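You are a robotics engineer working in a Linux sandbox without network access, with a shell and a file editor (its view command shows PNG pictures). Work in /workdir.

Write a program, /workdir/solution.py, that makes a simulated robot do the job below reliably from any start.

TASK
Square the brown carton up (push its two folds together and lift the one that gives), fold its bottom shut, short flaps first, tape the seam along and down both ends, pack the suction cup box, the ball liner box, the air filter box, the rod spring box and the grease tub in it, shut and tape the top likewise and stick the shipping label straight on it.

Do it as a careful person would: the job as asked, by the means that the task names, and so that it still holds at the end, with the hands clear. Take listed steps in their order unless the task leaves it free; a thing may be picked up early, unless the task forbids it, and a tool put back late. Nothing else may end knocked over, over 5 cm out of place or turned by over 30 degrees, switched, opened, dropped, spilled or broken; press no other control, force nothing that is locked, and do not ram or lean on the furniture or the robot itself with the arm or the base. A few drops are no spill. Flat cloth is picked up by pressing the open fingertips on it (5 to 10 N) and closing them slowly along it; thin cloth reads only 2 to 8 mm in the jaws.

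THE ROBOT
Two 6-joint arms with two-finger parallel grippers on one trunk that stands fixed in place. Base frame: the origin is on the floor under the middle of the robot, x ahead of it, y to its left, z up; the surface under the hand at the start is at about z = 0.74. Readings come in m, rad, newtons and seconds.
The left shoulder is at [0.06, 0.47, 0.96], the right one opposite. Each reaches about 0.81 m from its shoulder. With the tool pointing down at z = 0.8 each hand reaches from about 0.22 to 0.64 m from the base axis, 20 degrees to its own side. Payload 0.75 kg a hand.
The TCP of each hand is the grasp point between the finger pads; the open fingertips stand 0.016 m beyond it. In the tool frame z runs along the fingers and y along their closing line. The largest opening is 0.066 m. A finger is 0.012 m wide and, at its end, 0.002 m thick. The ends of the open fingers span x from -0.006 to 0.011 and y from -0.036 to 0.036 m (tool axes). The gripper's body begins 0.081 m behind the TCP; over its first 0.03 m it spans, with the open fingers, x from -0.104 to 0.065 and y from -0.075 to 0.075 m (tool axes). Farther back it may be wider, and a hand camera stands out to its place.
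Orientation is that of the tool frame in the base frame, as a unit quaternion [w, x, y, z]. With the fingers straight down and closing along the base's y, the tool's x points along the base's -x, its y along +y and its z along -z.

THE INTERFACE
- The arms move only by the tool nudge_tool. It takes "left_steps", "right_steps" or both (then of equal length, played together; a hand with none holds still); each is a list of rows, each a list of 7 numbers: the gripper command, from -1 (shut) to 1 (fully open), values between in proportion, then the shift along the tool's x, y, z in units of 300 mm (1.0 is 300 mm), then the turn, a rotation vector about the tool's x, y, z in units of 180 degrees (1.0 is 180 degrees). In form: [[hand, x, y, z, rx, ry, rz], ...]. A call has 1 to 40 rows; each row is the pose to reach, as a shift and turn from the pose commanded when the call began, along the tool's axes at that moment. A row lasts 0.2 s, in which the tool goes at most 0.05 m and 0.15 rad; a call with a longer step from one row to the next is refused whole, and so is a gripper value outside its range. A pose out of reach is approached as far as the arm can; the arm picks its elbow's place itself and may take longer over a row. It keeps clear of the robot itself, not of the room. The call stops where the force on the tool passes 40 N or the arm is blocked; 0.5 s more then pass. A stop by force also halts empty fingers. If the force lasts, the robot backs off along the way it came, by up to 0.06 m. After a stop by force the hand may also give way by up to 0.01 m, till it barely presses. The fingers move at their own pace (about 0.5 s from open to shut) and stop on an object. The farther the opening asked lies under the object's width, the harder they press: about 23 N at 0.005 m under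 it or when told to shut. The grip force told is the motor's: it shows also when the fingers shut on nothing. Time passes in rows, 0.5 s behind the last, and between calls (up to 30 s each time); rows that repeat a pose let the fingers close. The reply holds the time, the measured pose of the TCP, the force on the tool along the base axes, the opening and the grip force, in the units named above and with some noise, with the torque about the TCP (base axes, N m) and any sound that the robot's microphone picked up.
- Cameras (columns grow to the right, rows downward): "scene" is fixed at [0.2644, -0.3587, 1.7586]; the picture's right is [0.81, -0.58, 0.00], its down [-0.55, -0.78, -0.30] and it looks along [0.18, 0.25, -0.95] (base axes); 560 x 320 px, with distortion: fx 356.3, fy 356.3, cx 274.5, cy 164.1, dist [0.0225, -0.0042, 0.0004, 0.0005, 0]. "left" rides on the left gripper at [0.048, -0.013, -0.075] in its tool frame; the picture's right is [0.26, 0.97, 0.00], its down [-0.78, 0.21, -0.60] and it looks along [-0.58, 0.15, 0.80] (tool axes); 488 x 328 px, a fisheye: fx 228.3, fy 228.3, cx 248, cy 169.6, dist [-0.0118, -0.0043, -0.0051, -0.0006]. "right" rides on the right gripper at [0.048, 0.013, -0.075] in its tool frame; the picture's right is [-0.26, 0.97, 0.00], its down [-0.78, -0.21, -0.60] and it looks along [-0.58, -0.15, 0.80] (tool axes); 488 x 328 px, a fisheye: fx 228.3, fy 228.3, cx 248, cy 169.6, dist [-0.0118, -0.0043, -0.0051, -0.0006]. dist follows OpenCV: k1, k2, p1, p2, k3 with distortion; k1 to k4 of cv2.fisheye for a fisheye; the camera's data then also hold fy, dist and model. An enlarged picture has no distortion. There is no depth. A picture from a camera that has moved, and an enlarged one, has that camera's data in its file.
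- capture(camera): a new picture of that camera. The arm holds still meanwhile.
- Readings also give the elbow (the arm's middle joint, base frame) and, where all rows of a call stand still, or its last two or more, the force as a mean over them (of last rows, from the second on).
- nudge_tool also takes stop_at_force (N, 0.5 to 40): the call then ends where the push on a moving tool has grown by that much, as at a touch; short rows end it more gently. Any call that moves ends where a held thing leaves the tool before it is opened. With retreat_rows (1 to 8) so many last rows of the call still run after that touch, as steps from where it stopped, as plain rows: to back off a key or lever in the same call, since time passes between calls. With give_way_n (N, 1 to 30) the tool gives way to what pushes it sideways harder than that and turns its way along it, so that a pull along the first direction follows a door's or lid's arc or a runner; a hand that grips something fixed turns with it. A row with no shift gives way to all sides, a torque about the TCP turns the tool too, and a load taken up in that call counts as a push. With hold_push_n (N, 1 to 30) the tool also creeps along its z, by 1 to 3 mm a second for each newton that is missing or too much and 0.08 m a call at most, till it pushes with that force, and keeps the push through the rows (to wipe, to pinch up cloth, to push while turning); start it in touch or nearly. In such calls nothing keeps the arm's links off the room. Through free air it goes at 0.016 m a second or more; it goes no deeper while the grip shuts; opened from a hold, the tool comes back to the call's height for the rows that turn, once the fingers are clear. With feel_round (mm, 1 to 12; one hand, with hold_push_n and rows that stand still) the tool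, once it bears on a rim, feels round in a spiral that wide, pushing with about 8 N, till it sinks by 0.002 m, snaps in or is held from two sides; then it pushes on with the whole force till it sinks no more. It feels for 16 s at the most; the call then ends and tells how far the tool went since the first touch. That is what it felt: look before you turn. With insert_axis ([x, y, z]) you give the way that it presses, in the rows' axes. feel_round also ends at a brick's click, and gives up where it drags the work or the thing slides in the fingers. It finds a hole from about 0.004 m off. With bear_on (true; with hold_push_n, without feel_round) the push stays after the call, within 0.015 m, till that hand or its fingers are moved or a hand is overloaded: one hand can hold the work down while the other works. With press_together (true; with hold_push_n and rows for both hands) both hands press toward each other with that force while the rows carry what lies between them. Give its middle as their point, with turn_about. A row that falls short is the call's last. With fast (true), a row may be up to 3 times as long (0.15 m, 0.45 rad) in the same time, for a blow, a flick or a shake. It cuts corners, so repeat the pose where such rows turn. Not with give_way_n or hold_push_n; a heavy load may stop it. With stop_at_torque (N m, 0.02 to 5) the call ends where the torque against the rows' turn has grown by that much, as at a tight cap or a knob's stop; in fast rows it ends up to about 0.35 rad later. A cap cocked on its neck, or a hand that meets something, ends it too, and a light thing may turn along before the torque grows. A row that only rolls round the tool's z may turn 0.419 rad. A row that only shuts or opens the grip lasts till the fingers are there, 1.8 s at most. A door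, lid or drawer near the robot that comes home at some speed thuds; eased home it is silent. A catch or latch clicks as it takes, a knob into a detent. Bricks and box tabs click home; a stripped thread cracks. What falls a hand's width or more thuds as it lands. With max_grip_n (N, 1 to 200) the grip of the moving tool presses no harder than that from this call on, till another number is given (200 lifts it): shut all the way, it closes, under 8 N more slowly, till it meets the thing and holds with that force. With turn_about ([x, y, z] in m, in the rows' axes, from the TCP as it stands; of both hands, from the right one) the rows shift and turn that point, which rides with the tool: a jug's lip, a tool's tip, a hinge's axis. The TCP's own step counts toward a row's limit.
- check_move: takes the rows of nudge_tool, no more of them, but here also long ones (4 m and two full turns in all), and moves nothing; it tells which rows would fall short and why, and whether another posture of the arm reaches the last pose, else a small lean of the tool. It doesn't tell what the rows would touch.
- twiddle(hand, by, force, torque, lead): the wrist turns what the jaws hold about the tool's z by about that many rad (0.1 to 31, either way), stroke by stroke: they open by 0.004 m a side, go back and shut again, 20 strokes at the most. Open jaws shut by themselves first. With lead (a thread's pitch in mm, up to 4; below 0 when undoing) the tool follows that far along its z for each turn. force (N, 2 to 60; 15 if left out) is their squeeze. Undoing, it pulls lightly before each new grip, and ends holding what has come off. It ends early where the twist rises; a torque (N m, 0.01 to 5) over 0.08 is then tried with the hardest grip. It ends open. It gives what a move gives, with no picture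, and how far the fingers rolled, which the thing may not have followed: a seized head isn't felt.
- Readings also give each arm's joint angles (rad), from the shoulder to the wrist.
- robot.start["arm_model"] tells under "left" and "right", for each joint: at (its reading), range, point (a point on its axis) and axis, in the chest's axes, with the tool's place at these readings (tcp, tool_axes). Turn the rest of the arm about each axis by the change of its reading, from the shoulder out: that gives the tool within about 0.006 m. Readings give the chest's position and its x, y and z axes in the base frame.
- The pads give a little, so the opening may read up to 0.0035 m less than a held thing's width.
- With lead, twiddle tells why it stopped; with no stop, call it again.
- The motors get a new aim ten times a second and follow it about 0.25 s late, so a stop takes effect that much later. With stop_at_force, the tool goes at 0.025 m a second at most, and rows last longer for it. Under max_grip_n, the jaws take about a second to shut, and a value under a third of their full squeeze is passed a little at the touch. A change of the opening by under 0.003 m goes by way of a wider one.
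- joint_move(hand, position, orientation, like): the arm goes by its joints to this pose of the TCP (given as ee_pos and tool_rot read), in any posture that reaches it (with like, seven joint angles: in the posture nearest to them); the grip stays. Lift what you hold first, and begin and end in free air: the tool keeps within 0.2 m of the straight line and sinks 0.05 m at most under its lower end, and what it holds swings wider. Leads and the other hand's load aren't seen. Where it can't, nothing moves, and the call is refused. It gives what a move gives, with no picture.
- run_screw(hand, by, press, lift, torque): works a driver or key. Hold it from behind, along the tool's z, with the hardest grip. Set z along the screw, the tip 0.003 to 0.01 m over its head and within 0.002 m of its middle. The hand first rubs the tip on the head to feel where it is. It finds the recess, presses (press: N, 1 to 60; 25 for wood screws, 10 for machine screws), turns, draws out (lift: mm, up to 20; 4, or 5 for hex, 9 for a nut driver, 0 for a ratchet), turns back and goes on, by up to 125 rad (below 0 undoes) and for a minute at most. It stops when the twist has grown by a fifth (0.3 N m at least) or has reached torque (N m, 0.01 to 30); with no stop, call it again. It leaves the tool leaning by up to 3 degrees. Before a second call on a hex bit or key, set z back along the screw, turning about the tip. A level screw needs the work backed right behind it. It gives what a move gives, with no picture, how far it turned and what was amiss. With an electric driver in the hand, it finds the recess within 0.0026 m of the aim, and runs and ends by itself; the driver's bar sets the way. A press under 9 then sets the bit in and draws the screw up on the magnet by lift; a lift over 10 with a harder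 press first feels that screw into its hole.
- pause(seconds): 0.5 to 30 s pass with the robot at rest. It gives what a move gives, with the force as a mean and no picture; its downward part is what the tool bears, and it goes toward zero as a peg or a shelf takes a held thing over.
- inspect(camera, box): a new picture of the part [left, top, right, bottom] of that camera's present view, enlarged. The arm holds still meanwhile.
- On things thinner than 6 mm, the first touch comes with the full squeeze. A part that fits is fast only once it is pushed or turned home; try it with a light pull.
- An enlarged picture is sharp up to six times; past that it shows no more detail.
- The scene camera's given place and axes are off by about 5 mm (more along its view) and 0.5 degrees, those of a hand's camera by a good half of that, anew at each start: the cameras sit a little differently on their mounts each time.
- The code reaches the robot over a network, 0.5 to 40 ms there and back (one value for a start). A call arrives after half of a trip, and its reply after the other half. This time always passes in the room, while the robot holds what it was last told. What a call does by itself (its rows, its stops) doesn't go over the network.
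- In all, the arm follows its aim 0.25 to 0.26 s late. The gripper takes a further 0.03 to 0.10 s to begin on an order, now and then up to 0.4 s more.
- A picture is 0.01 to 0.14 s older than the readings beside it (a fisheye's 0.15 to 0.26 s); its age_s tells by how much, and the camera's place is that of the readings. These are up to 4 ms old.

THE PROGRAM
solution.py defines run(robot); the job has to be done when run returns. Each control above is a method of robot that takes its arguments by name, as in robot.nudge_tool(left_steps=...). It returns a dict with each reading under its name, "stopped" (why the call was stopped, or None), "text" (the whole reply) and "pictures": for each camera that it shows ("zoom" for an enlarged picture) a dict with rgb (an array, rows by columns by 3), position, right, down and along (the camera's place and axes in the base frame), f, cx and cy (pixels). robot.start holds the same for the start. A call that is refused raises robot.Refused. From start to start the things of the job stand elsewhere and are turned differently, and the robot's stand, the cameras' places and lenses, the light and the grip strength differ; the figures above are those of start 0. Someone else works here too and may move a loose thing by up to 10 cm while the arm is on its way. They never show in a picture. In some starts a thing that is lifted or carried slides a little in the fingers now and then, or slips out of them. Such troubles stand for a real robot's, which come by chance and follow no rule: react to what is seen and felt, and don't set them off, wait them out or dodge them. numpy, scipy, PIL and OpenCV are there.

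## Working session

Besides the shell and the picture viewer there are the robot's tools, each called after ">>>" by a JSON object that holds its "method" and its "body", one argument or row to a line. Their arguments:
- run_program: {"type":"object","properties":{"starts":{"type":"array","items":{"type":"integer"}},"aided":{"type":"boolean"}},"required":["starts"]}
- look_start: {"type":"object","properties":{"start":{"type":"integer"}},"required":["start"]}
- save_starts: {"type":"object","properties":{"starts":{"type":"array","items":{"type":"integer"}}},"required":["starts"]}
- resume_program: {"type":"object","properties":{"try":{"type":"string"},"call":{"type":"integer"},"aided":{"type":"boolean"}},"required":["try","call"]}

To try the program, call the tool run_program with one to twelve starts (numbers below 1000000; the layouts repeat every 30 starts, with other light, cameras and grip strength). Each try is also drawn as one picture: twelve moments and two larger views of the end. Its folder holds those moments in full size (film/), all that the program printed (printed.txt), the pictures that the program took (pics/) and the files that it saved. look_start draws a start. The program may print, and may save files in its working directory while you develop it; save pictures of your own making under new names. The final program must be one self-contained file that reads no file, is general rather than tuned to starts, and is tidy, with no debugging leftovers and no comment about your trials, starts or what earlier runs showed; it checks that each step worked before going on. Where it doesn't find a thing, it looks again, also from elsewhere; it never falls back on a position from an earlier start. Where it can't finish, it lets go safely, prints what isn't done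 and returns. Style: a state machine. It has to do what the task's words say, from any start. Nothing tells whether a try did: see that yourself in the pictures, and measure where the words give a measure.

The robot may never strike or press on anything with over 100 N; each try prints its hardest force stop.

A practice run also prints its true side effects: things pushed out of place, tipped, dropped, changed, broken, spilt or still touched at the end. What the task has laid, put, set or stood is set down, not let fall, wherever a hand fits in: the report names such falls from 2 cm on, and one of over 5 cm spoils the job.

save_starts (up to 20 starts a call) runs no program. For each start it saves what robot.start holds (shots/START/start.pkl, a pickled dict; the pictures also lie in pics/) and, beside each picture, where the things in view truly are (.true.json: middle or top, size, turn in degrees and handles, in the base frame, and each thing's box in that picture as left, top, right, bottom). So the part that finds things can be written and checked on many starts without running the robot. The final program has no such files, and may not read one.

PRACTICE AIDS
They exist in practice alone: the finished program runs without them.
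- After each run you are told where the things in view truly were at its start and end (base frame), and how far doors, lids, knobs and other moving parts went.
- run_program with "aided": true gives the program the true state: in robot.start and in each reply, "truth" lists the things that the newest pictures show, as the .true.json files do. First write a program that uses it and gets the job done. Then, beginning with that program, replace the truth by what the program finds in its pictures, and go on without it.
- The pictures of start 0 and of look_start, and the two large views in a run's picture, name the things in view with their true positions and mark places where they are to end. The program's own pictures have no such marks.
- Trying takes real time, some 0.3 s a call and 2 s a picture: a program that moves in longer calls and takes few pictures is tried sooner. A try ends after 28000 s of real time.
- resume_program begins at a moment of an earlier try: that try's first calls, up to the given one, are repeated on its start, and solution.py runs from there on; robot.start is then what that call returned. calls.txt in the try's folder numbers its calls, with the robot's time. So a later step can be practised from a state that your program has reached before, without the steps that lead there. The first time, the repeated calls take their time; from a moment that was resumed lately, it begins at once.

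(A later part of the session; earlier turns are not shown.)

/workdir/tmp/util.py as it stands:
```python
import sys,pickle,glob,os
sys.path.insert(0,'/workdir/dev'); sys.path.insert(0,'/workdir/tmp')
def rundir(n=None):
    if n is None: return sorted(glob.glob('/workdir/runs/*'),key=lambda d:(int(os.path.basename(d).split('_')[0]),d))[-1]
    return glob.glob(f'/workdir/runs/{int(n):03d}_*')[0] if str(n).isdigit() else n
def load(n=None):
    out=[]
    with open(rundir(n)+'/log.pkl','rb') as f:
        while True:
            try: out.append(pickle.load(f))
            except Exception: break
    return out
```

```bash
cd /workdir; cat f/d_vision.py
```

```text
# ---------------------------------------------------------------- pictures

# hue, its tolerance and the least strength, in the plane of log(red / green) and log(green / blue)
TINTS = {'teal': (174, 14, 0.28), 'green': (142, 16, 0.25), 'blue': (235, 20, 0.3), 'red': (6, 20, 0.45),
         'yellow': (82, 11, 0.62), 'tape': (58, 24, 0.66), 'brown': (55, 24, 0.15)}
SHADE = {'teal': 14, 'green': 16}
DEPTHS = V(0.0005, 0.001, 0.002, 0.004)[:, None, None]
BINS = 12


def ramp(value):
    return np.clip(value + 0.5, 0, 1).astype(np.float32)


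def sample(image, uv):
    points = uv.reshape(-1, 2).astype(np.float32)
    padded = np.resize(points, (len(points) // 1000 + 1, 1000, 2)) if len(points) > 1000 else points[None]
    return cv2.remap(image, padded, None, cv2.INTER_LINEAR).ravel()[:len(points)].reshape(uv.shape[:-1])


class Picture:
    """A picture, the true place of its camera, and which pixels the arms leave free."""

    def __init__(self, data, turn, shift, blockers=()):
        self.data, self.size = data, V(*data['rgb'].shape[1::-1])
        self.focal, self.middle = V(data['f'], data.get('fy', data['f'])), V(data['cx'], data['cy'])
        self.fisheye, self.dist = data.get('model') == 'fisheye', data.get('dist', np.zeros(5))
        self.place(turn, shift)
        self.rgb = cv2.GaussianBlur(data['rgb'].astype(np.float32), (0, 0), 0.7)
        log = np.log(self.rgb + 8)
        self.colour = np.dstack([log.mean(2), log[..., 0] - log[..., 1], log[..., 1] - log[..., 2]])
        self.free, self.cache = np.ones(log.shape[:2], np.float32), {}
        if blockers:
            grid = np.dstack(np.meshgrid(*[np.linspace(0, n, int(n / 5)) for n in self.size]))
            hidden = Solids(blockers).hide(self.eye + 1.5 * self.rays(grid).reshape(-1, 3), self.eye, 0.003)
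            self.free = cv2.resize(1 - hidden.reshape(grid.shape[:2]).astype(np.float32), log.shape[1::-1])
        if self.fisheye:
            self.free *= cv2.erode(ramp(self.rgb.max(2) - 8), np.ones((7, 7)))
        self.free[:3] = self.free[-3:] = self.free[:, :3] = self.free[:, -3:] = 0

    def place(self, turn, shift):
        self.eye = self.data['position'] + shift
        self.axes = turn @ np.column_stack([self.data[name] for name in ('right', 'down', 'along')])

    def stretch(self, r):
        k = self.dist
        return 1 + r * r * (k[0] + r * r * (k[1] + r * r * (k[2] + r * r * k[3] if self.fisheye else k[4])))

    def project(self, points):
        local = (points - self.eye) @ self.axes
        side = np.linalg.norm(local[..., :2], axis=-1, keepdims=True) + 1e-12
        r = np.arctan2(side, local[..., 2:]) if self.fisheye else side / np.maximum(local[..., 2:], 1e-3)
        return self.middle + self.focal * local[..., :2] / side * r * self.stretch(np.minimum(r, 1.5))

    def rays(self, uv):
        plane = (uv - self.middle) / self.focal
        r = seen = np.linalg.norm(plane, axis=-1, keepdims=True) + 1e-12
        for _ in range(6):
            r = seen / self.stretch(np.minimum(r, 1.5))
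        angle = r if self.fisheye else np.arctan(r)
        return np.concatenate([plane / seen * np.sin(angle), np.cos(angle)], -1) @ self.axes.T

    def on_plane(self, uv, z):
        ray = self.rays(uv)
        return self.eye + ray * (z - self.eye[2]) / ray[..., 2:]

    def tint(self, name, slack=0):
        """How far each pixel has a colour, from 0 to 1; with slack, also as it looks in the shade."""
        if (name, slack) not in self.cache:
            light, a, b = self.colour.transpose(2, 0, 1)
            strength = np.hypot(a, b)
            if name == 'dark':
                level = ramp((48 - self.rgb.max(2) + 0.65 * self.rgb.min(2)) / 36)
            elif name == 'white':
                level = ramp((light - 4.85) / 0.5) * ramp((0.2 - strength) / 0.1)
            else:
                hue, tolerance, least = TINTS[name]
                off = abs(wrap(np.degrees(np.arctan2(b, a)) - hue + slack / 2))
                level = ramp((tolerance + slack - off) / 8) * ramp((strength - least) / 0.2)
            if name not in ('dark', 'brown'):
                filled = np.zeros_like(level)
                for contour in cv2.findContours((level > 0.4).astype(np.uint8), cv2.RETR_EXTERNAL, cv2.CHAIN_APPROX_SIMPLE)[0]:
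                    hull = cv2.convexHull(contour)
                    if cv2.contourArea(contour) > 0.55 * cv2.contourArea(hull) > 0:
                        cv2.fillConvexPoly(filled, hull, 1.0)
                level = np.maximum(level, cv2.erode(filled, np.ones((3, 3))))
            self.cache[name, slack] = level
        return self.cache[name, slack]

    def blobs(self, tint, z):
        """The patches of a colour, laid on a level plane: middle and area."""
        mask = cv2.morphologyEx((self.tint(tint) * self.free > 0.5).astype(np.uint8), cv2.MORPH_CLOSE, np.ones((3, 3)))
        found = []
        for contour in cv2.findContours(mask, cv2.RETR_EXTERNAL, cv2.CHAIN_APPROX_SIMPLE)[0]:
            if cv2.contourArea(contour) > 20 and self.rays(contour[:, 0])[:, 2].max() < -0.2:
                moments = cv2.moments(cv2.convexHull(self.on_plane(contour[:, 0], z)[:, :2].astype(np.float32) * 1000))
                found.append((V(moments['m10'], moments['m01']) / moments['m00'] / 1000, moments['m00'] / 1e6))
        return found

    def outline(self, vertices, loose=0):
        """Points on a convex body's outline, and outward steps of one metre; not between the last loose vertices."""
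        uv = self.project(vertices)
        first = cv2.convexHull(uv.astype(np.float32), returnPoints=False)[:, 0]
        second = np.roll(first, -1)
        side = uv[second] - uv[first]
        ends = np.r_[0, np.cumsum(np.linalg.norm(side, axis=1) * (np.minimum(first, second) < len(uv) - loose))]
        marks = (np.arange(72) + 0.5) / 72 * ends[-1]
        n = np.searchsorted(ends, marks) - 1
        points = uv[first[n]] + side[n] * ((marks - ends[n]) / np.diff(ends)[n])[:, None]
        normals = side[n, ::-1] * V(1, -1) / np.linalg.norm(side[n], axis=1, keepdims=True)
        return points, normals * self.focal[0] / norm(vertices.mean(0) - self.eye)

    def contrast(self, tint, points, normals):
        """For points of an outline: by how much more the colour shows inside than outside, and whether they are in view."""
        level, free = self.tint(tint, SHADE.get(tint, 0)), sample(self.free, points)
        steps = DEPTHS.reshape(-1, *[1] * points.ndim) * normals
        return (sample(level, points - steps) - sample(level, points + steps)).mean(0) * free, free

    def match(self, tint, vertices):
        """How well a body of one colour fits, and how much of its outline is in view."""
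        points, normals = self.outline(vertices)
        contrast, free = self.contrast(tint, points, normals)
        step = normals / norm(normals[0])
        inner, outer = (cv2.remap(self.colour, (points + s * step).astype(np.float32)[None], None, cv2.INTER_LINEAR)[0] for s in (-1, 1))
        sharp = np.linalg.norm(inner - outer, axis=1) * sample(self.tint(tint, SHADE.get(tint, 0)), points - 4 * step) * free
        return (contrast + np.sqrt(sharp)).mean() / 1.6, free.mean()

    def edges(self, blur):
        """For each direction across it, how much of an edge runs through each pixel, from 0 to 1."""
        if blur not in self.cache:
            smooth = cv2.GaussianBlur(self.colour * np.float32([1, 4, 3]), (0, 0), blur)
            gx, gy = (cv2.Sobel(smooth, cv2.CV_32F, *order) * (blur + 0.7) / 8 for order in ((1, 0), (0, 1)))
            xx, xy, yy = (gx * gx).sum(2), (gx * gy).sum(2), (gy * gy).sum(2)
            free = self.free * (1 - cv2.dilate(cv2.erode(ramp((self.tint('dark') - 0.6) * 5) * ramp(
                (0.2 - np.hypot(self.colour[..., 1], self.colour[..., 2])) / 0.05), np.ones((5, 5))), np.ones((11, 11))))
            layers = []
            for c, s, _ in map(heading, np.arange(BINS) * 180 / BINS):
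                across = np.maximum(c * c * xx + 2 * c * s * xy + s * s * yy, 0)
                strength = np.maximum(np.sqrt(across) - 1.5 * np.sqrt(np.maximum(xx + yy - across, 0)), 0)
                layers.append(strength / (strength + 0.04) * free)
            self.cache[blur] = np.vstack(layers).astype(np.float32)
        return self.cache[blur]

    def support(self, points, runs, blur, shifts=None):
        """How much of an edge shows at points of lines that run a given way; with shifts, for each of them."""
        uv = self.project(points)
        run = self.project(points + 0.001 * runs) - uv
        layer = np.round((np.arctan2(run[:, 1], run[:, 0]) / math.pi + 0.5) * BINS) % BINS
        if shifts is not None:
            uv = uv + sum(shifts[:, n, None, None] * (self.project(points + 0.01 * axis) - uv) / 0.01
                          for n, axis in enumerate((AHEAD, LEFT)))
        return sample(self.edges(blur), np.clip(uv, 0, self.size - 1) + layer[:, None] * V(0, self.size[1]))


def climb(score, start, steps, scales=(4, 2, 1, 0.5, 0.25)):
    """The nearest peak of a score."""
    x = np.array(start, float)
    best = score(x)
    for scale in scales:
        for _ in range(8):
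            before = best
            for step in np.vstack([np.diag(steps), -np.diag(steps)]) * scale:
                if step.any() and (value := score(x + step)) > best:
                    x, best = x + step, value
            if best == before:
                break
    return x


def grid(reach, step):
    line = np.arange(-reach, reach + step / 2, step)
    return np.dstack(np.meshgrid(line, line)).reshape(-1, 2)


# ---------------------------------------------------------------- finding things

def fit_room(picture):
    """The table's near edge, its left edge, and boxes for the table, the wall and what else stands there for good."""
    def plan(image, xs, ys):
        """An image laid on the table, with no value where it is hidden."""
        uv = picture.project(np.stack(np.meshgrid(xs, ys, [TABLE], indexing='ij'), -1)[:, :, 0])
        return np.ma.masked_where(sample(picture.free, uv) < 0.9, sample(image, uv))

    def edge(line, rows):
        """Where wood begins along a line."""
        level = np.ma.median(rows, axis=1)
        steps = [level[n:n + 4].mean() - level[n - 4:n].mean() for n in range(4, len(line) - 4)]
        return line[4 + np.argmax([step or 0 for step in steps])]

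    wood = picture.colour[..., 1] + picture.colour[..., 2]
    xs, ys = np.arange(0.17, 0.42, 0.005), np.arange(0.42, -0.05, -0.005)
    left = edge(ys, plan(wood, np.arange(0.4, 0.9, 0.01), ys).T)
    near = edge(xs, plan(wood, xs, left - np.arange(0.02, 0.85, 0.01)))
    xs, ys = np.arange(0.56, 0.95, 0.005), left - np.arange(0.2, 0.84, 0.01)
    bare = plan(wood, xs, ys)
    pale = (bare < np.ma.median(bare[:12]) / 2).filled(False) & (plan(picture.colour[..., 0], xs, ys) > 4.5).filled(False)
    sheet = cv2.morphologyEx(pale.astype(np.uint8), cv2.MORPH_OPEN, np.ones((3, 3)))
    fronts = np.column_stack([xs[sheet.argmax(0)], ys])[sheet.any(0)]
    room = [PLATFORM, block((near, 1.2), (left - 0.935, left), (0, TABLE)), block((near, 1.2), (left + 0.028, 1), (0, 0.81)),
            block((-0.5, 1.2), (left - 1.2, left - 0.935), (0, 2))]
    lines = [(np.abs(fronts @ heading(yaw)[:2] - away) < 0.008, yaw, away)
             for yaw in range(-20, 21, 2) for away in np.arange(0.5, 0.9, 0.004)]
    on_line, yaw, away = max(lines, key=lambda line: line[0].sum())
    if on_line.sum() >= 12:
        span = fronts[on_line] @ heading(yaw + 90)[:2]
        axes = rotz(yaw) @ rot(LEFT, -BOARD_SLOPE)
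        foot = heading(yaw) * away + heading(yaw + 90) * (span.min() + span.max()) / 2 + UP * TABLE
        room.append(Box(foot + axes @ V(0.2, 0, -0.04), axes, V(0.205, np.ptp(span) / 2 + 0.04, 0.045)))
    return near, left, room


def fit_good(picture, good, floor=TABLE):
    """The good's box, or None where it is not plainly seen."""
    def match(x):
        return picture.match(good.tint, good_shape(good, good_box(good, *x, floor)))

    found = []
    for middle, area in picture.blobs(good.tint, floor + good.size[2] / 1500):
        if 0.35 < area / (good.size[0] * good.size[1] / 1e6) < 2.8:
            yaw = max(range(0, 180, 10), key=lambda angle: match((*middle, angle))[0])
            x = climb(lambda x: match(x)[0], (*middle, yaw), V(0.001, 0.001, 0 if good == TUB else 2))
            score, seen = match(x)
            box = good_box(good, *x, floor)
            lid = picture.project(box.centre + (CORNERS * box.half * V(0.6, 0.6, 0)) @ box.axes.T + UP * box.half[2])
            if seen > 0.55 and score > 0.35 * seen and sample(picture.tint(good.tint), lid).mean() > 0.5:
                found.append((score, tuple(x)))
    return good_box(good, *max(found)[1], floor) if found else None


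def fit_label(picture):
    """The label on its feeder as a flat box whose x points away from the free end, or None."""
    def box(x):
        return Box(V(x[0], x[1], LABEL_Z), rotz(x[2]), LABEL_HALF)

    def score(x):
        return picture.match('white', corners(box(x)))[0]

    found = []
    for middle, area in picture.blobs('white', LABEL_Z):
        if 0.5 < area / (4 * LABEL_HALF[0] * LABEL_HALF[1]) < 1.6:
            yaw = max(range(-90, 90, 5), key=lambda angle: score((*middle, angle)))
            found.append(climb(score, (*middle, yaw), V(0.001, 0.001, 1)))
    best = max(found, key=score, default=None)
    return box(best) if found and score(best) > 0.35 else None


def gun_match(picture, p, R, looks):
    return sum(picture.match(tint, p + shape @ R.T)[0] for tint, shape in looks)


def roll_lines(p, R, eye):
    """Points on the rims and sides of the tape roll that show from the eye, and the way that each line runs."""
    eye, points, runs = (eye - p) @ R - ROLL, [], []
    ring = np.array([heading(angle) for angle in range(0, 360, 4)])
    for side in (1, -1):
        shown = ring[(ring @ eye > ROLL_RADIUS) | (side * eye[2] > 0.024)]
        tangent = heading(bearing(eye) + side * math.degrees(math.acos(ROLL_RADIUS / norm(eye * FLAT))))
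        points += [ROLL_RADIUS * shown + UP * side * 0.024, ROLL_RADIUS * tangent + np.linspace(-0.022, 0.022, 12)[:, None] * UP]
        runs += [np.cross(UP, shown), np.tile(UP, (12, 1))]
    return p + (ROLL + np.vstack(points)) @ R.T, np.vstack(runs) @ R.T


def fit_gun(picture):
    """The pose of the tape gun as it lies on the table, or None."""
    def pose(x):
        return V(x[0], x[1], GUN_Z) - rotz(x[2]) @ ROLL, rotz(x[2])

    def score(x):
        return gun_match(picture, *pose(x), GUN_LOOKS)

    found = []
    for middle, area in picture.blobs('red', GUN_Z + 0.026):
        if 0.0025 < area < 0.006:
            yaw = max(range(-90, 90, 3), key=lambda angle: score((*middle, angle)))
            found.append(climb(score, (*middle, yaw), V(0.001, 0.001, 0.5)))
    best = max(found, key=score, default=None)
    return pose(best) if found and score(best) > 1.3 else None


def box_lines(boxes, eye, hiders=None):
    """Points on the long edges of thin boxes that show from the eye, and the way that each edge runs."""
    points, runs = [], []
    for box in boxes:
        for axis, other in ((0, 2), (2, 0)):
            line = np.linspace(-1, 1, int(box.half[axis] / 0.004) + 3)[1:-1, None] * box.half[axis] * box.axes[:, axis]
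            for s, t in itertools.product((1, -1), repeat=2):
                points.append(box.centre + line + s * box.half[1] * box.axes[:, 1] + t * box.half[other] * box.axes[:, other])
                runs.append(np.broadcast_to(box.axes[:, axis], line.shape))
    points, runs = np.vstack(points), np.vstack(runs)
    shown = ~Solids(hiders or boxes).hide(points, eye, -0.0004)
    return points[shown], runs[shown]


def flat_lines(tube):
    """The outline of the flat carton and the slots between its flaps."""
    length, half = 2 * FLAT_HALF[0], FLAT_HALF[1]
    lines = [((0, -0.05), (0, 0.05)), ((length, -0.05), (length, 0.05))]
    for s in (1, -1):
        lines += [((x, s * 0.055), (x, s * (half - 0.006))) for x in (0.003, 0.158, 0.164, length - 0.003)]
        lines += [((0.005, s * (half - 0.002)), (0.155, s * (half - 0.002))), ((0.168, s * half), (length - 0.005, s * half))]
    axes = rotz(tube.yaw)[:, :2]
    parts = [np.linspace(a, b, int(math.dist(a, b) / 0.006)) @ axes.T for a, b in lines]
    return (tube.fold + UP * 0.0085 + np.vstack(parts),
            np.vstack([np.broadcast_to(unit(part[-1] - part[0]), part.shape) for part in parts]))


def search(picture, guesses, lines, reach, blur=2.0):
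    """Among these shapes, each shifted over the table by up to reach, the one whose edges show best."""
    shifts, found = grid(reach, 0.002 * blur if reach > 0.1 else 0.003), []
    for guess in guesses:
        scores = (picture.support(*lines(guess), blur, shifts) - 0.1).sum(1)
        dx, dy = shifts[scores.argmax()]
        found.append((scores.max(), guess._replace(x=guess.x + dx, y=guess.y + dy)))
    return [shape for _, shape in sorted(found, reverse=True)]


def refine(picture, shape, lines, steps, scales=(2, 1, 0.4)):
    """The nearest fit of a shape's edges, its score, and the mean support of the edges that are in view."""
    def score(x):
        return (picture.support(*lines(type(shape)(*x)), 0.9) - 0.1).sum()

    shape = type(shape)(*climb(score, shape, steps, scales).tolist())
    points, runs = lines(shape)
    seen = sample(picture.free, picture.project(points)).sum()
    return score(shape), picture.support(points, runs, 0.9).sum() / max(seen, 0.4 * len(points)), shape


def fit_flat(picture, middle, reach, yaws):
    """The flat carton, sought round a place, or None."""
    guesses = [Tube(*(middle - heading(yaw) * FLAT_HALF[0])[:2], yaw, 2) for yaw in yaws]
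    found = search(picture, guesses, flat_lines, reach, 3.0 if reach > 0.1 else 2.0)[:3]
    _, quality, tube = max(refine(picture, guess, flat_lines, V(0.001, 0.001, 0.3, 0), (4, 2, 1, 0.4)) for guess in found)
    return tube if quality > 0.42 else None


def fit_tube(picture, guess):
    """The opened carton as it lies, or None."""
    def lines(tube):
        return box_lines(tube.boxes(), picture.eye)

    found = search(picture, [guess._replace(yaw=guess.yaw + turn) for turn in range(-16, 17, 2)], lines, 0.06)[:4]
    _, quality, tube = max(refine(picture, tube, lines, V(0.001, 0.001, 0.4, 0)) for tube in found)
    return tube if quality > 0.25 else None


def fit_carton(picture, guess, flaps, reach=0.03, turn=12):
    """The standing carton near a guess, or None; flaps gives the range of angles for each flap that is to be measured."""
    def lines(carton):
        return box_lines(carton.boxes(), picture.eye)

    def with_flaps(carton):
        for side, (low, high) in flaps.items():
            def score(option, side=side):
                points, runs = box_lines([option.flap(side)], picture.eye, option.boxes())
                return (picture.support(points, runs, 0.9) - 0.15).sum() if len(points) else 0

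            carton = max((carton._replace(**{side: angle}) for angle in np.arange(low, high + 1, 2.0)), key=score)
        return carton

    guesses = [guess._replace(yaw=guess.yaw + angle) for angle in np.arange(-turn, turn + 1, 1.5)]
    steps = V(0.001, 0.001, 0.4, 0.7, *[1.5 * (side in flaps) for side in SIDES], 0)
    fits = [refine(picture, with_flaps(carton), lines, steps) for carton in search(picture, guesses, lines, reach)[:2]]
    carton = search(picture, [max(fits)[2]], lines, 0.012)[0]
    _, quality, carton = max(fits + [refine(picture, with_flaps(carton), lines, steps)])
    return carton if quality > 0.22 else None


def finger_shape(p, R, width, side):
    """The last 25 mm of a finger; the last four points are where it is cut off."""
    sections = [(x, side * (width / 2 + y), z) for xs, ys, z in (((-0.0013, 0.0057), (0, 0.002), 0.0163),
                                                                ((-0.0098, 0.0147), (0.002, 0.011), -0.009)) for x in xs for y in ys]
    return p + np.array(sections) @ R.T


def find_fingers(picture, p, R, width, reach):
    """Where the two fingertips show in a picture: (place in the tool frame, pixel) for each that is plainly seen."""
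    outlines = [picture.outline(finger_shape(p, R, width, side), loose=4) for side in (1, -1)]
    scale = norm(outlines[0][1][0])

    def best(parts, shifts):
        scores = sum(picture.contrast('dark', points + shifts[:, None], normals)[0].mean(1) for points, normals in parts)
        return shifts[scores.argmax()], scores.max()

    common, _ = best(outlines, grid(reach, 0.001) * scale)
    found = []
    for side, outline in zip((1, -1), outlines):
        shift, _ = best([outline], common + grid(0.005, 0.0005) * scale)
        shift, score = best([outline], shift + grid(0.0005, 0.000125) * scale)
        tip = V(0.002, side * width / 2, 0.012)
        if score > 0.35:
            found.append((tip, picture.project(p + R @ tip) + shift))
    return found


def solve_errors(arms, sights, touches):
    """The scene camera's turn and shift and both arms' joint offsets, from fingertips seen and the table touched."""
    def pose(x, hand, angles):
        return arms[hand].kin.pose(angles + x[6:].reshape(2, 6)[HANDS.index(hand)])

    def misfit(x):
        out = [x / np.r_[[0.007] * 3, 0.005, 0.005, 0.009, np.tile([0.012, 0.012, 0.012, 0.035, 0.035, 0.035], 2)] * 0.7]
        for hand, angles, picture, fingers in sights:
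            p, R = pose(x, hand, angles)
            picture.place(rmat(x[:3]), x[3:6])
            out += [(picture.project(p + R @ tip) - uv) * norm(p - picture.eye) / picture.focal[0] / 0.0008 for tip, uv in fingers]
        for hand, angles in touches:
            p, R = pose(x, hand, angles)
            out.append([(hand_points(p, R, 0)[:, 2].min() + 0.0005 - TABLE) / 0.0006])
        return np.concatenate(out)

    result = least_squares(misfit, np.zeros(18), loss='soft_l1', x_scale=0.01, max_nfev=40)
    return result.x, float(np.median(np.abs(misfit(result.x)[18:]))) * 0.0008
```

```bash
cd /workdir; cat f/z_dev.py; cat tmp/off.py; cat tmp/seg.sh; cat tmp/ck.py; nproc
```

```text
# ---------------------------------------------------------------- development only
import pickle, os, sys, glob, builtins, time, base64, zlib, traceback
np.set_printoptions(precision=3, suppress=True, linewidth=200)
CK = None
STOP = None
LIMIT = 2400
class Rec:
    def __init__(s, robot):
        s._r = robot; s.start = robot.start; s.Refused = robot.Refused; s.n = 0; s.last = robot.start; s.truth = {}; s.now = {}; s.said = {}
        s.f = open('log.pkl', 'wb'); pickle.dump(('start', {}, robot.start), s.f); s.f.flush()
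    def changes(s):
        out = []
        c, yaw, _ = true_carton(s.now); w = s.now.get('brown carton'); items = {}
        if c is not None: items['C'] = (V(*c, yaw), V(.002, .002, .003, 1.5))
        elif w: items['W'] = (V(*w['centre'], w['yaw'], w['tilt']), V(.002, .002, .003, 1.5, 3))
        for n, t in s.now.items():
            if n.startswith('brown carton ') and 'now' in t:
                k = n.split()[2][0] + n.split()[3][0]
                if k not in ('rw', 'bw'): items[k] = (V(t['now']), 2)
            elif not n.startswith('brown') and 'centre' in t and 'tilt' in t:
                items[n.split()[-2 if 'gun' not in n else -1][:4].upper()] = (V(*t['centre'], t['yaw'] * ('tub' not in n), t['tilt']), V(.004, .004, .004, 5, 5))
        for k, (v, tol) in items.items():
            if k not in s.said or len(s.said[k]) != len(v) or (np.abs(v - s.said[k]) > tol).any():
                s.said[k] = v; out.append(k + (f'{v[0]:.0f}' if len(v) == 1 else mm(v[:3]) + '/'.join(f'{a:.0f}' for a in v[3:])))
        return '>> ' + ' '.join(sorted(out)) if out else ''
    def __getattr__(s, name):
        def call(**k):
            r = getattr(s._r, name)(**k)
            s.n += 1
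            if 'clock' in r: s.last = r
            if name in ('inspect', 'capture'): s.truth = {t['name']: t for t in r.get('truth') or []}
            s.now = {t['name']: t for t in r.get('truth') or []}
            keep = dict(r)
            if name not in ('inspect', 'capture'): keep.pop('pictures', None)
            pickle.dump((name, k, keep), s.f); s.f.flush()
            return r
        return call
def quiet(limit=2100):
    import threading
    sys.stdout = open('out.txt', 'w', buffering=1)
    def bark(): print('WATCHDOG'); os._exit(1)
    t = threading.Timer(limit, bark); t.daemon = True; t.start()
def enc(x):
    if isinstance(x, tuple) and hasattr(x, '_fields'): return ('@', type(x).__name__, [enc(v) for v in x])
    if isinstance(x, dict): return ('@', 'dict', [(enc(k), enc(v)) for k, v in x.items()])
    if isinstance(x, (list, tuple)): return type(x)(enc(v) for v in x)
    return x
def dec(x):
    if isinstance(x, tuple) and len(x) == 3 and isinstance(x[0], str) and x[0] == '@':
        if x[1] == 'dict': return {dec(k): dec(v) for k, v in x[2]}
        if x[1] == 'Good': return [g for g in GOODS if g.name == x[2][0]][0]
        return globals()[x[1]](*[dec(v) for v in x[2]])
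    if isinstance(x, (list, tuple)): return type(x)(dec(v) for v in x)
    return x
def mm(v): return '(' + ' '.join(f'{1000 * a:.0f}' for a in v) + ')'
def true_carton(T):
    th = {n[13:]: t for n, t in T.items() if n.startswith('brown carton ')}
    flaps = ' '.join(f"{n.split()[0][0]}{n.split()[1][0]}{t['now']:.0f}" for n, t in th.items() if 'now' in t)
    c = yaw = None
    if 'inside' in th: c, yaw = V(*th['inside']['top']), th['inside']['yaw'] % 180
    for end in ('top', 'bottom'):
        for a, b, d in (('front', 'back', 90), ('left', 'right', 0)):
            if c is None and f'{a} {end} flap' in th and f'{b} {end} flap' in th:
                p, q = V(*th[f'{a} {end} flap']['pivot']), V(*th[f'{b} {end} flap']['pivot'])
                c, yaw = (p + q) / 2, (bearing(th[f'{a} {end} flap']['axis']) + 90 - d) % 180
    return c, yaw, flaps
class DevArms(Arms):
    def note(s, what, hands, n):
        print(f'  {s.robot.n} {what}', ' | '.join(f'{h[0].upper()} {mm(s[h].tip)} lag{mm(s[h].lag)} F{mm(s[h].force / 1000)} w{s[h].width * 1000:.0f}' for h in hands), *s.heard[n:], s.robot.changes())
    def move(s, speed=0.12, turn=0.6, hold=0, **ways):
        n = len(s.heard)
        try: super().move(speed, turn, hold, **ways)
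        finally: s.note('m', ways, n)
    def swing(s, hand, posture, step=1.5):
        n = len(s.heard)
        if step < 1.5: print('  DECLINED', step, s[hand].aim, posture)
        try: super().swing(hand, posture, step)
        finally: s.note('s', [hand], n)
class Dev(Job):
    def __init__(s, robot, ck):
        if not ck:
            globals()['Arms'], old = DevArms, Arms
            super().__init__(robot); globals()['Arms'] = old
            s.first = {k: robot.start[k] for k in robot.start if k not in ('pictures', 'truth', 'text')}
            s.first['pictures'] = {'scene': dict(robot.start['pictures']['scene'], rgb=robot.start['pictures']['scene']['rgb'] * 0)}
            return
        now, robot.start = robot.start, ck['first']
        super().__init__.__func__ and None
        s.arms = DevArms(robot); robot.start = now; robot.n = ck['n']
        s.__dict__.update(dec(ck['job'])); s.first = ck['first']
        s.view = Picture(s.first['pictures']['scene'], *s.camera); s.shots = []
        for h in HANDS: s.arms[h].__dict__.update(dec(ck[h]))
        for k, v in getattr(Dev, 'DEFAULTS', {}).items(): s.__dict__.setdefault(k, v)
    def save(s, state):
        ck = dict(first=s.first, n=s.arms.robot.n, state=state, job=enc({k: v for k, v in s.__dict__.items() if k not in ('arms', 'view', 'shots', 'first')}),
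                  **{h: enc({k: v for k, v in s.arms[h].__dict__.items() if k != 'kin'}) for h in HANDS})
        open(f'ck_{s.arms.robot.n}.bin', 'wb').write(zlib.compress(pickle.dumps(ck)))
    def seek(s, name, *a, **k):
        t0 = time.process_time(); n0 = s.arms.robot.n
        f = super().seek(name, *a, **k); T = s.arms.robot.truth; say = ''
        if name == 'carton':
            c, yaw, flaps = true_carton(T)
            say = f'{mm(f[:2])} yaw {f.yaw:.0f} skew {f.skew:.0f} flaps {np.round(f[4:8])}' + (f' ERR {mm(f.centre[:2] - c[:2])} {wrap(f.yaw - yaw, 180):.1f}' if c is not None else '') + ' true ' + flaps
        elif name in ('flat carton', 'opened carton'):
            c, yaw, flaps = true_carton(T); w = T.get('brown carton'); say = f'{mm(f[:2])} yaw {f.yaw:.1f} angle {f.angle:.0f}'
            if w: say += f" ERR {mm((f.fold + f.along * (CARD / 2 + HALF_LENGTH) - w['centre'])[:2])} {wrap(f.yaw - w['yaw'], 180):.1f}"
            elif c is not None: say += f' ERR~ {wrap(f.yaw - yaw, 180):.1f}'
            say += ' true ' + flaps
        elif name == 'tape gun':
            t = T.get('red tape gun'); roll = f[0] + f[1] @ ROLL; say = f'{mm(roll)} yaw {bearing(f[1][:, 0]):.1f}'
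            if t: say += f" ERR {mm((roll - t['centre'] - rotz(t['yaw']) @ V(0.0345, 0.0077, 0))[:2])} {wrap(bearing(f[1][:, 0]) - t['yaw'], 180):.1f} tilt {t['tilt']}"
        else:
            t = T.get('shipping label' if name == 'label' else name); say = f'{mm(f.centre)} yaw {bearing(f.axes[:, 0]):.0f}'
            if t: say += f" ERR {mm(f.centre - t['centre'])} {wrap(bearing(f.axes[:, 0]) - t['yaw'], 90):.0f} tilt {t['tilt']}"
        print(f'  {s.arms.robot.n} SEE {name} {say} q {QUAL[-1] if QUAL else 0:.2f} cpu {time.process_time() - t0:.1f}'); QUAL.clear()
        return f
    def find_goods(s):
        super().find_goods(); T = s.arms.robot.truth
        print(f'  {s.arms.robot.n} SEE goods', ' '.join(f"{g.tint}{mm(b.centre[:2])}" + (f"E{mm((b.centre - T[g.name]['centre'])[:2])}" if g.name in T else '') for g, b in s.goods.items()))
    def learn(s, *a):
        m = super().learn(*a)
        print(f'  LEARN {m * 1000:.2f} cam', np.degrees(rvec(s.camera[0])).round(2), mm(s.camera[1]), *[np.degrees(s.arms[h].offsets).round(1) for h in HANDS]); return m
    def has_moved(s, *a):
        m = super().has_moved(*a); print(f'  {s.arms.robot.n} has_moved', m); return m
    def shift(s, good, hand, grasp, goal):
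        print('  SHIFT', good.name, hand, grasp, mm(goal.centre)); super().shift(good, hand, grasp, goal)
    def measure_seat(s):
        super().measure_seat(); print('  SEAT', s.seat, s.arms.robot.truth.get('red tape gun'))
QUAL = []
_refine = refine
def refine(*a, **k):
    r = _refine(*a, **k); QUAL.append(float(r[1])); QUAL.sort(); return r
def staged(name, f):
    def g(s):
        r = s.arms.robot
        print(f'== {r.n} {name} t={r.last.get("clock", 0):.0f} cpu={time.process_time():.0f}'); s.save(name)
        if STOP and STOP(s, name): return 'done'
        return f(s)
    return g
def run(robot):
    cv2.setNumThreads(1); quiet(LIMIT)
    for nm in [n for n, f in vars(Job).items() if n in STATES]: setattr(Dev, nm, staged(nm, getattr(Dev, nm)))
    ck = CK and pickle.loads(zlib.decompress(base64.b64decode(CK)))
    try:
        job = Dev(Rec(robot), ck)
        job.run(*([START or ck['state']] if ck else []))
        print(f'== {job.arms.robot.n} end t={job.arms.robot.last.get("clock", 0):.0f} cpu={time.process_time():.0f}')
        job.arms.robot.inspect(camera='scene', box=[0, 0, *job.view.size.astype(int).tolist()])
        print('TRUE', true_carton(job.arms.robot.truth))
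    except Exception: traceback.print_exc(file=sys.stdout)
START = None
STATES = 'survey show_fingers touch_table make_room slide_flat square_up stand_up fold_short fold_long take_gun tape turn_over spread pack gather take_label lay_label'.split()
"""offline: J,L=restore('067_start9', call) gives a Dev job with the readings of that call"""
import sys,os,glob,pickle,zlib
os.environ['OMP_NUM_THREADS']=os.environ['OPENBLAS_NUM_THREADS']='1'
src=''.join(open(f).read() for f in sorted(glob.glob('/workdir/f/[a-z]_*.py')))
exec(compile(src,'all','exec'),globals())
from util import load
_logs={}
class Stub:
    start=None; truth={}; n=0; now={}
def restore(run,call):
    d=glob.glob(f'/workdir/runs/{run}')[0]
    if d not in _logs: _logs[d]=load(d)
    L=_logs[d]; n=max(k for k in (int(os.path.basename(f)[3:-4]) for f in glob.glob(d+'/ck_*.bin')) if k<=call)
    ck=pickle.loads(zlib.decompress(open(f'{d}/ck_{n}.bin','rb').read()))
    J=Dev(Stub(),ck); J.state=ck['state']; base=ck['n']-(n if os.path.exists(d+'/ck_0.bin') else 0)
    first=min(int(os.path.basename(f)[3:-4]) for f in glob.glob(d+'/ck_*.bin')); L=[None]*first+L
    for k in range(call,max(first-1,call-30),-1):
        if 'left_ee_pos' in L[k][2]:
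            for h in HANDS: J.arms[h].read(L[k][2]); J.arms[h].aim=J.arms[h].angles+J.arms[h].offsets
            break
    return J,L
def zoom(J,L,call,masked=True): return J.shown(L[call][2]['pictures']['zoom'],masked)
def truth(L,call): return {t['name']:t for t in L[call][2].get('truth') or []}
def draw(P,*pointsets,scale=1.5):
    im=cv2.resize(P.data['rgb'][...,::-1].copy(),None,fx=scale,fy=scale)
    for pts,c in zip(pointsets,[(255,0,255),(255,255,0),(0,255,0),(0,255,255)]*3):
        uv=pts if pts.shape[1]==2 else P.project(pts)
        for u in uv*scale: cv2.circle(im,tuple(int(round(a)) for a in u),1,c,-1)
    return im
#!/bin/bash
# seg.sh RUN_START FROM TO [width]: log lines between two calls, without swings
awk -v a=$2 -v b=$3 '{n=($1=="==")?$2:$1; if(n ~ /^[0-9]+$/) cur=n+0; if(cur>=a && cur<=b && !($2=="s" && $0 !~ />>/)) print}' /workdir/runs/$1/out.txt | sed 's/^  //; s/ cpu[ =][0-9.]*//; s/rip rip/rip2/g; s/rip2 rip2/rip4/g' | cut -c1-${4:-200}
"""ck.py RUN_START CALL [python lines] -> builds solution.py to resume"""
import sys,glob,base64,os
d=glob.glob(f'/workdir/runs/{sys.argv[1]}')[0]
open('/workdir/dev/ck.py','w').write(f"CK = {base64.b64encode(open(f'{d}/ck_{sys.argv[2]}.bin','rb').read())!r}\n"+'\n'.join(sys.argv[3:])+'\n')
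os.system('/workdir/dev/b.sh dev/ck.py')
2
```

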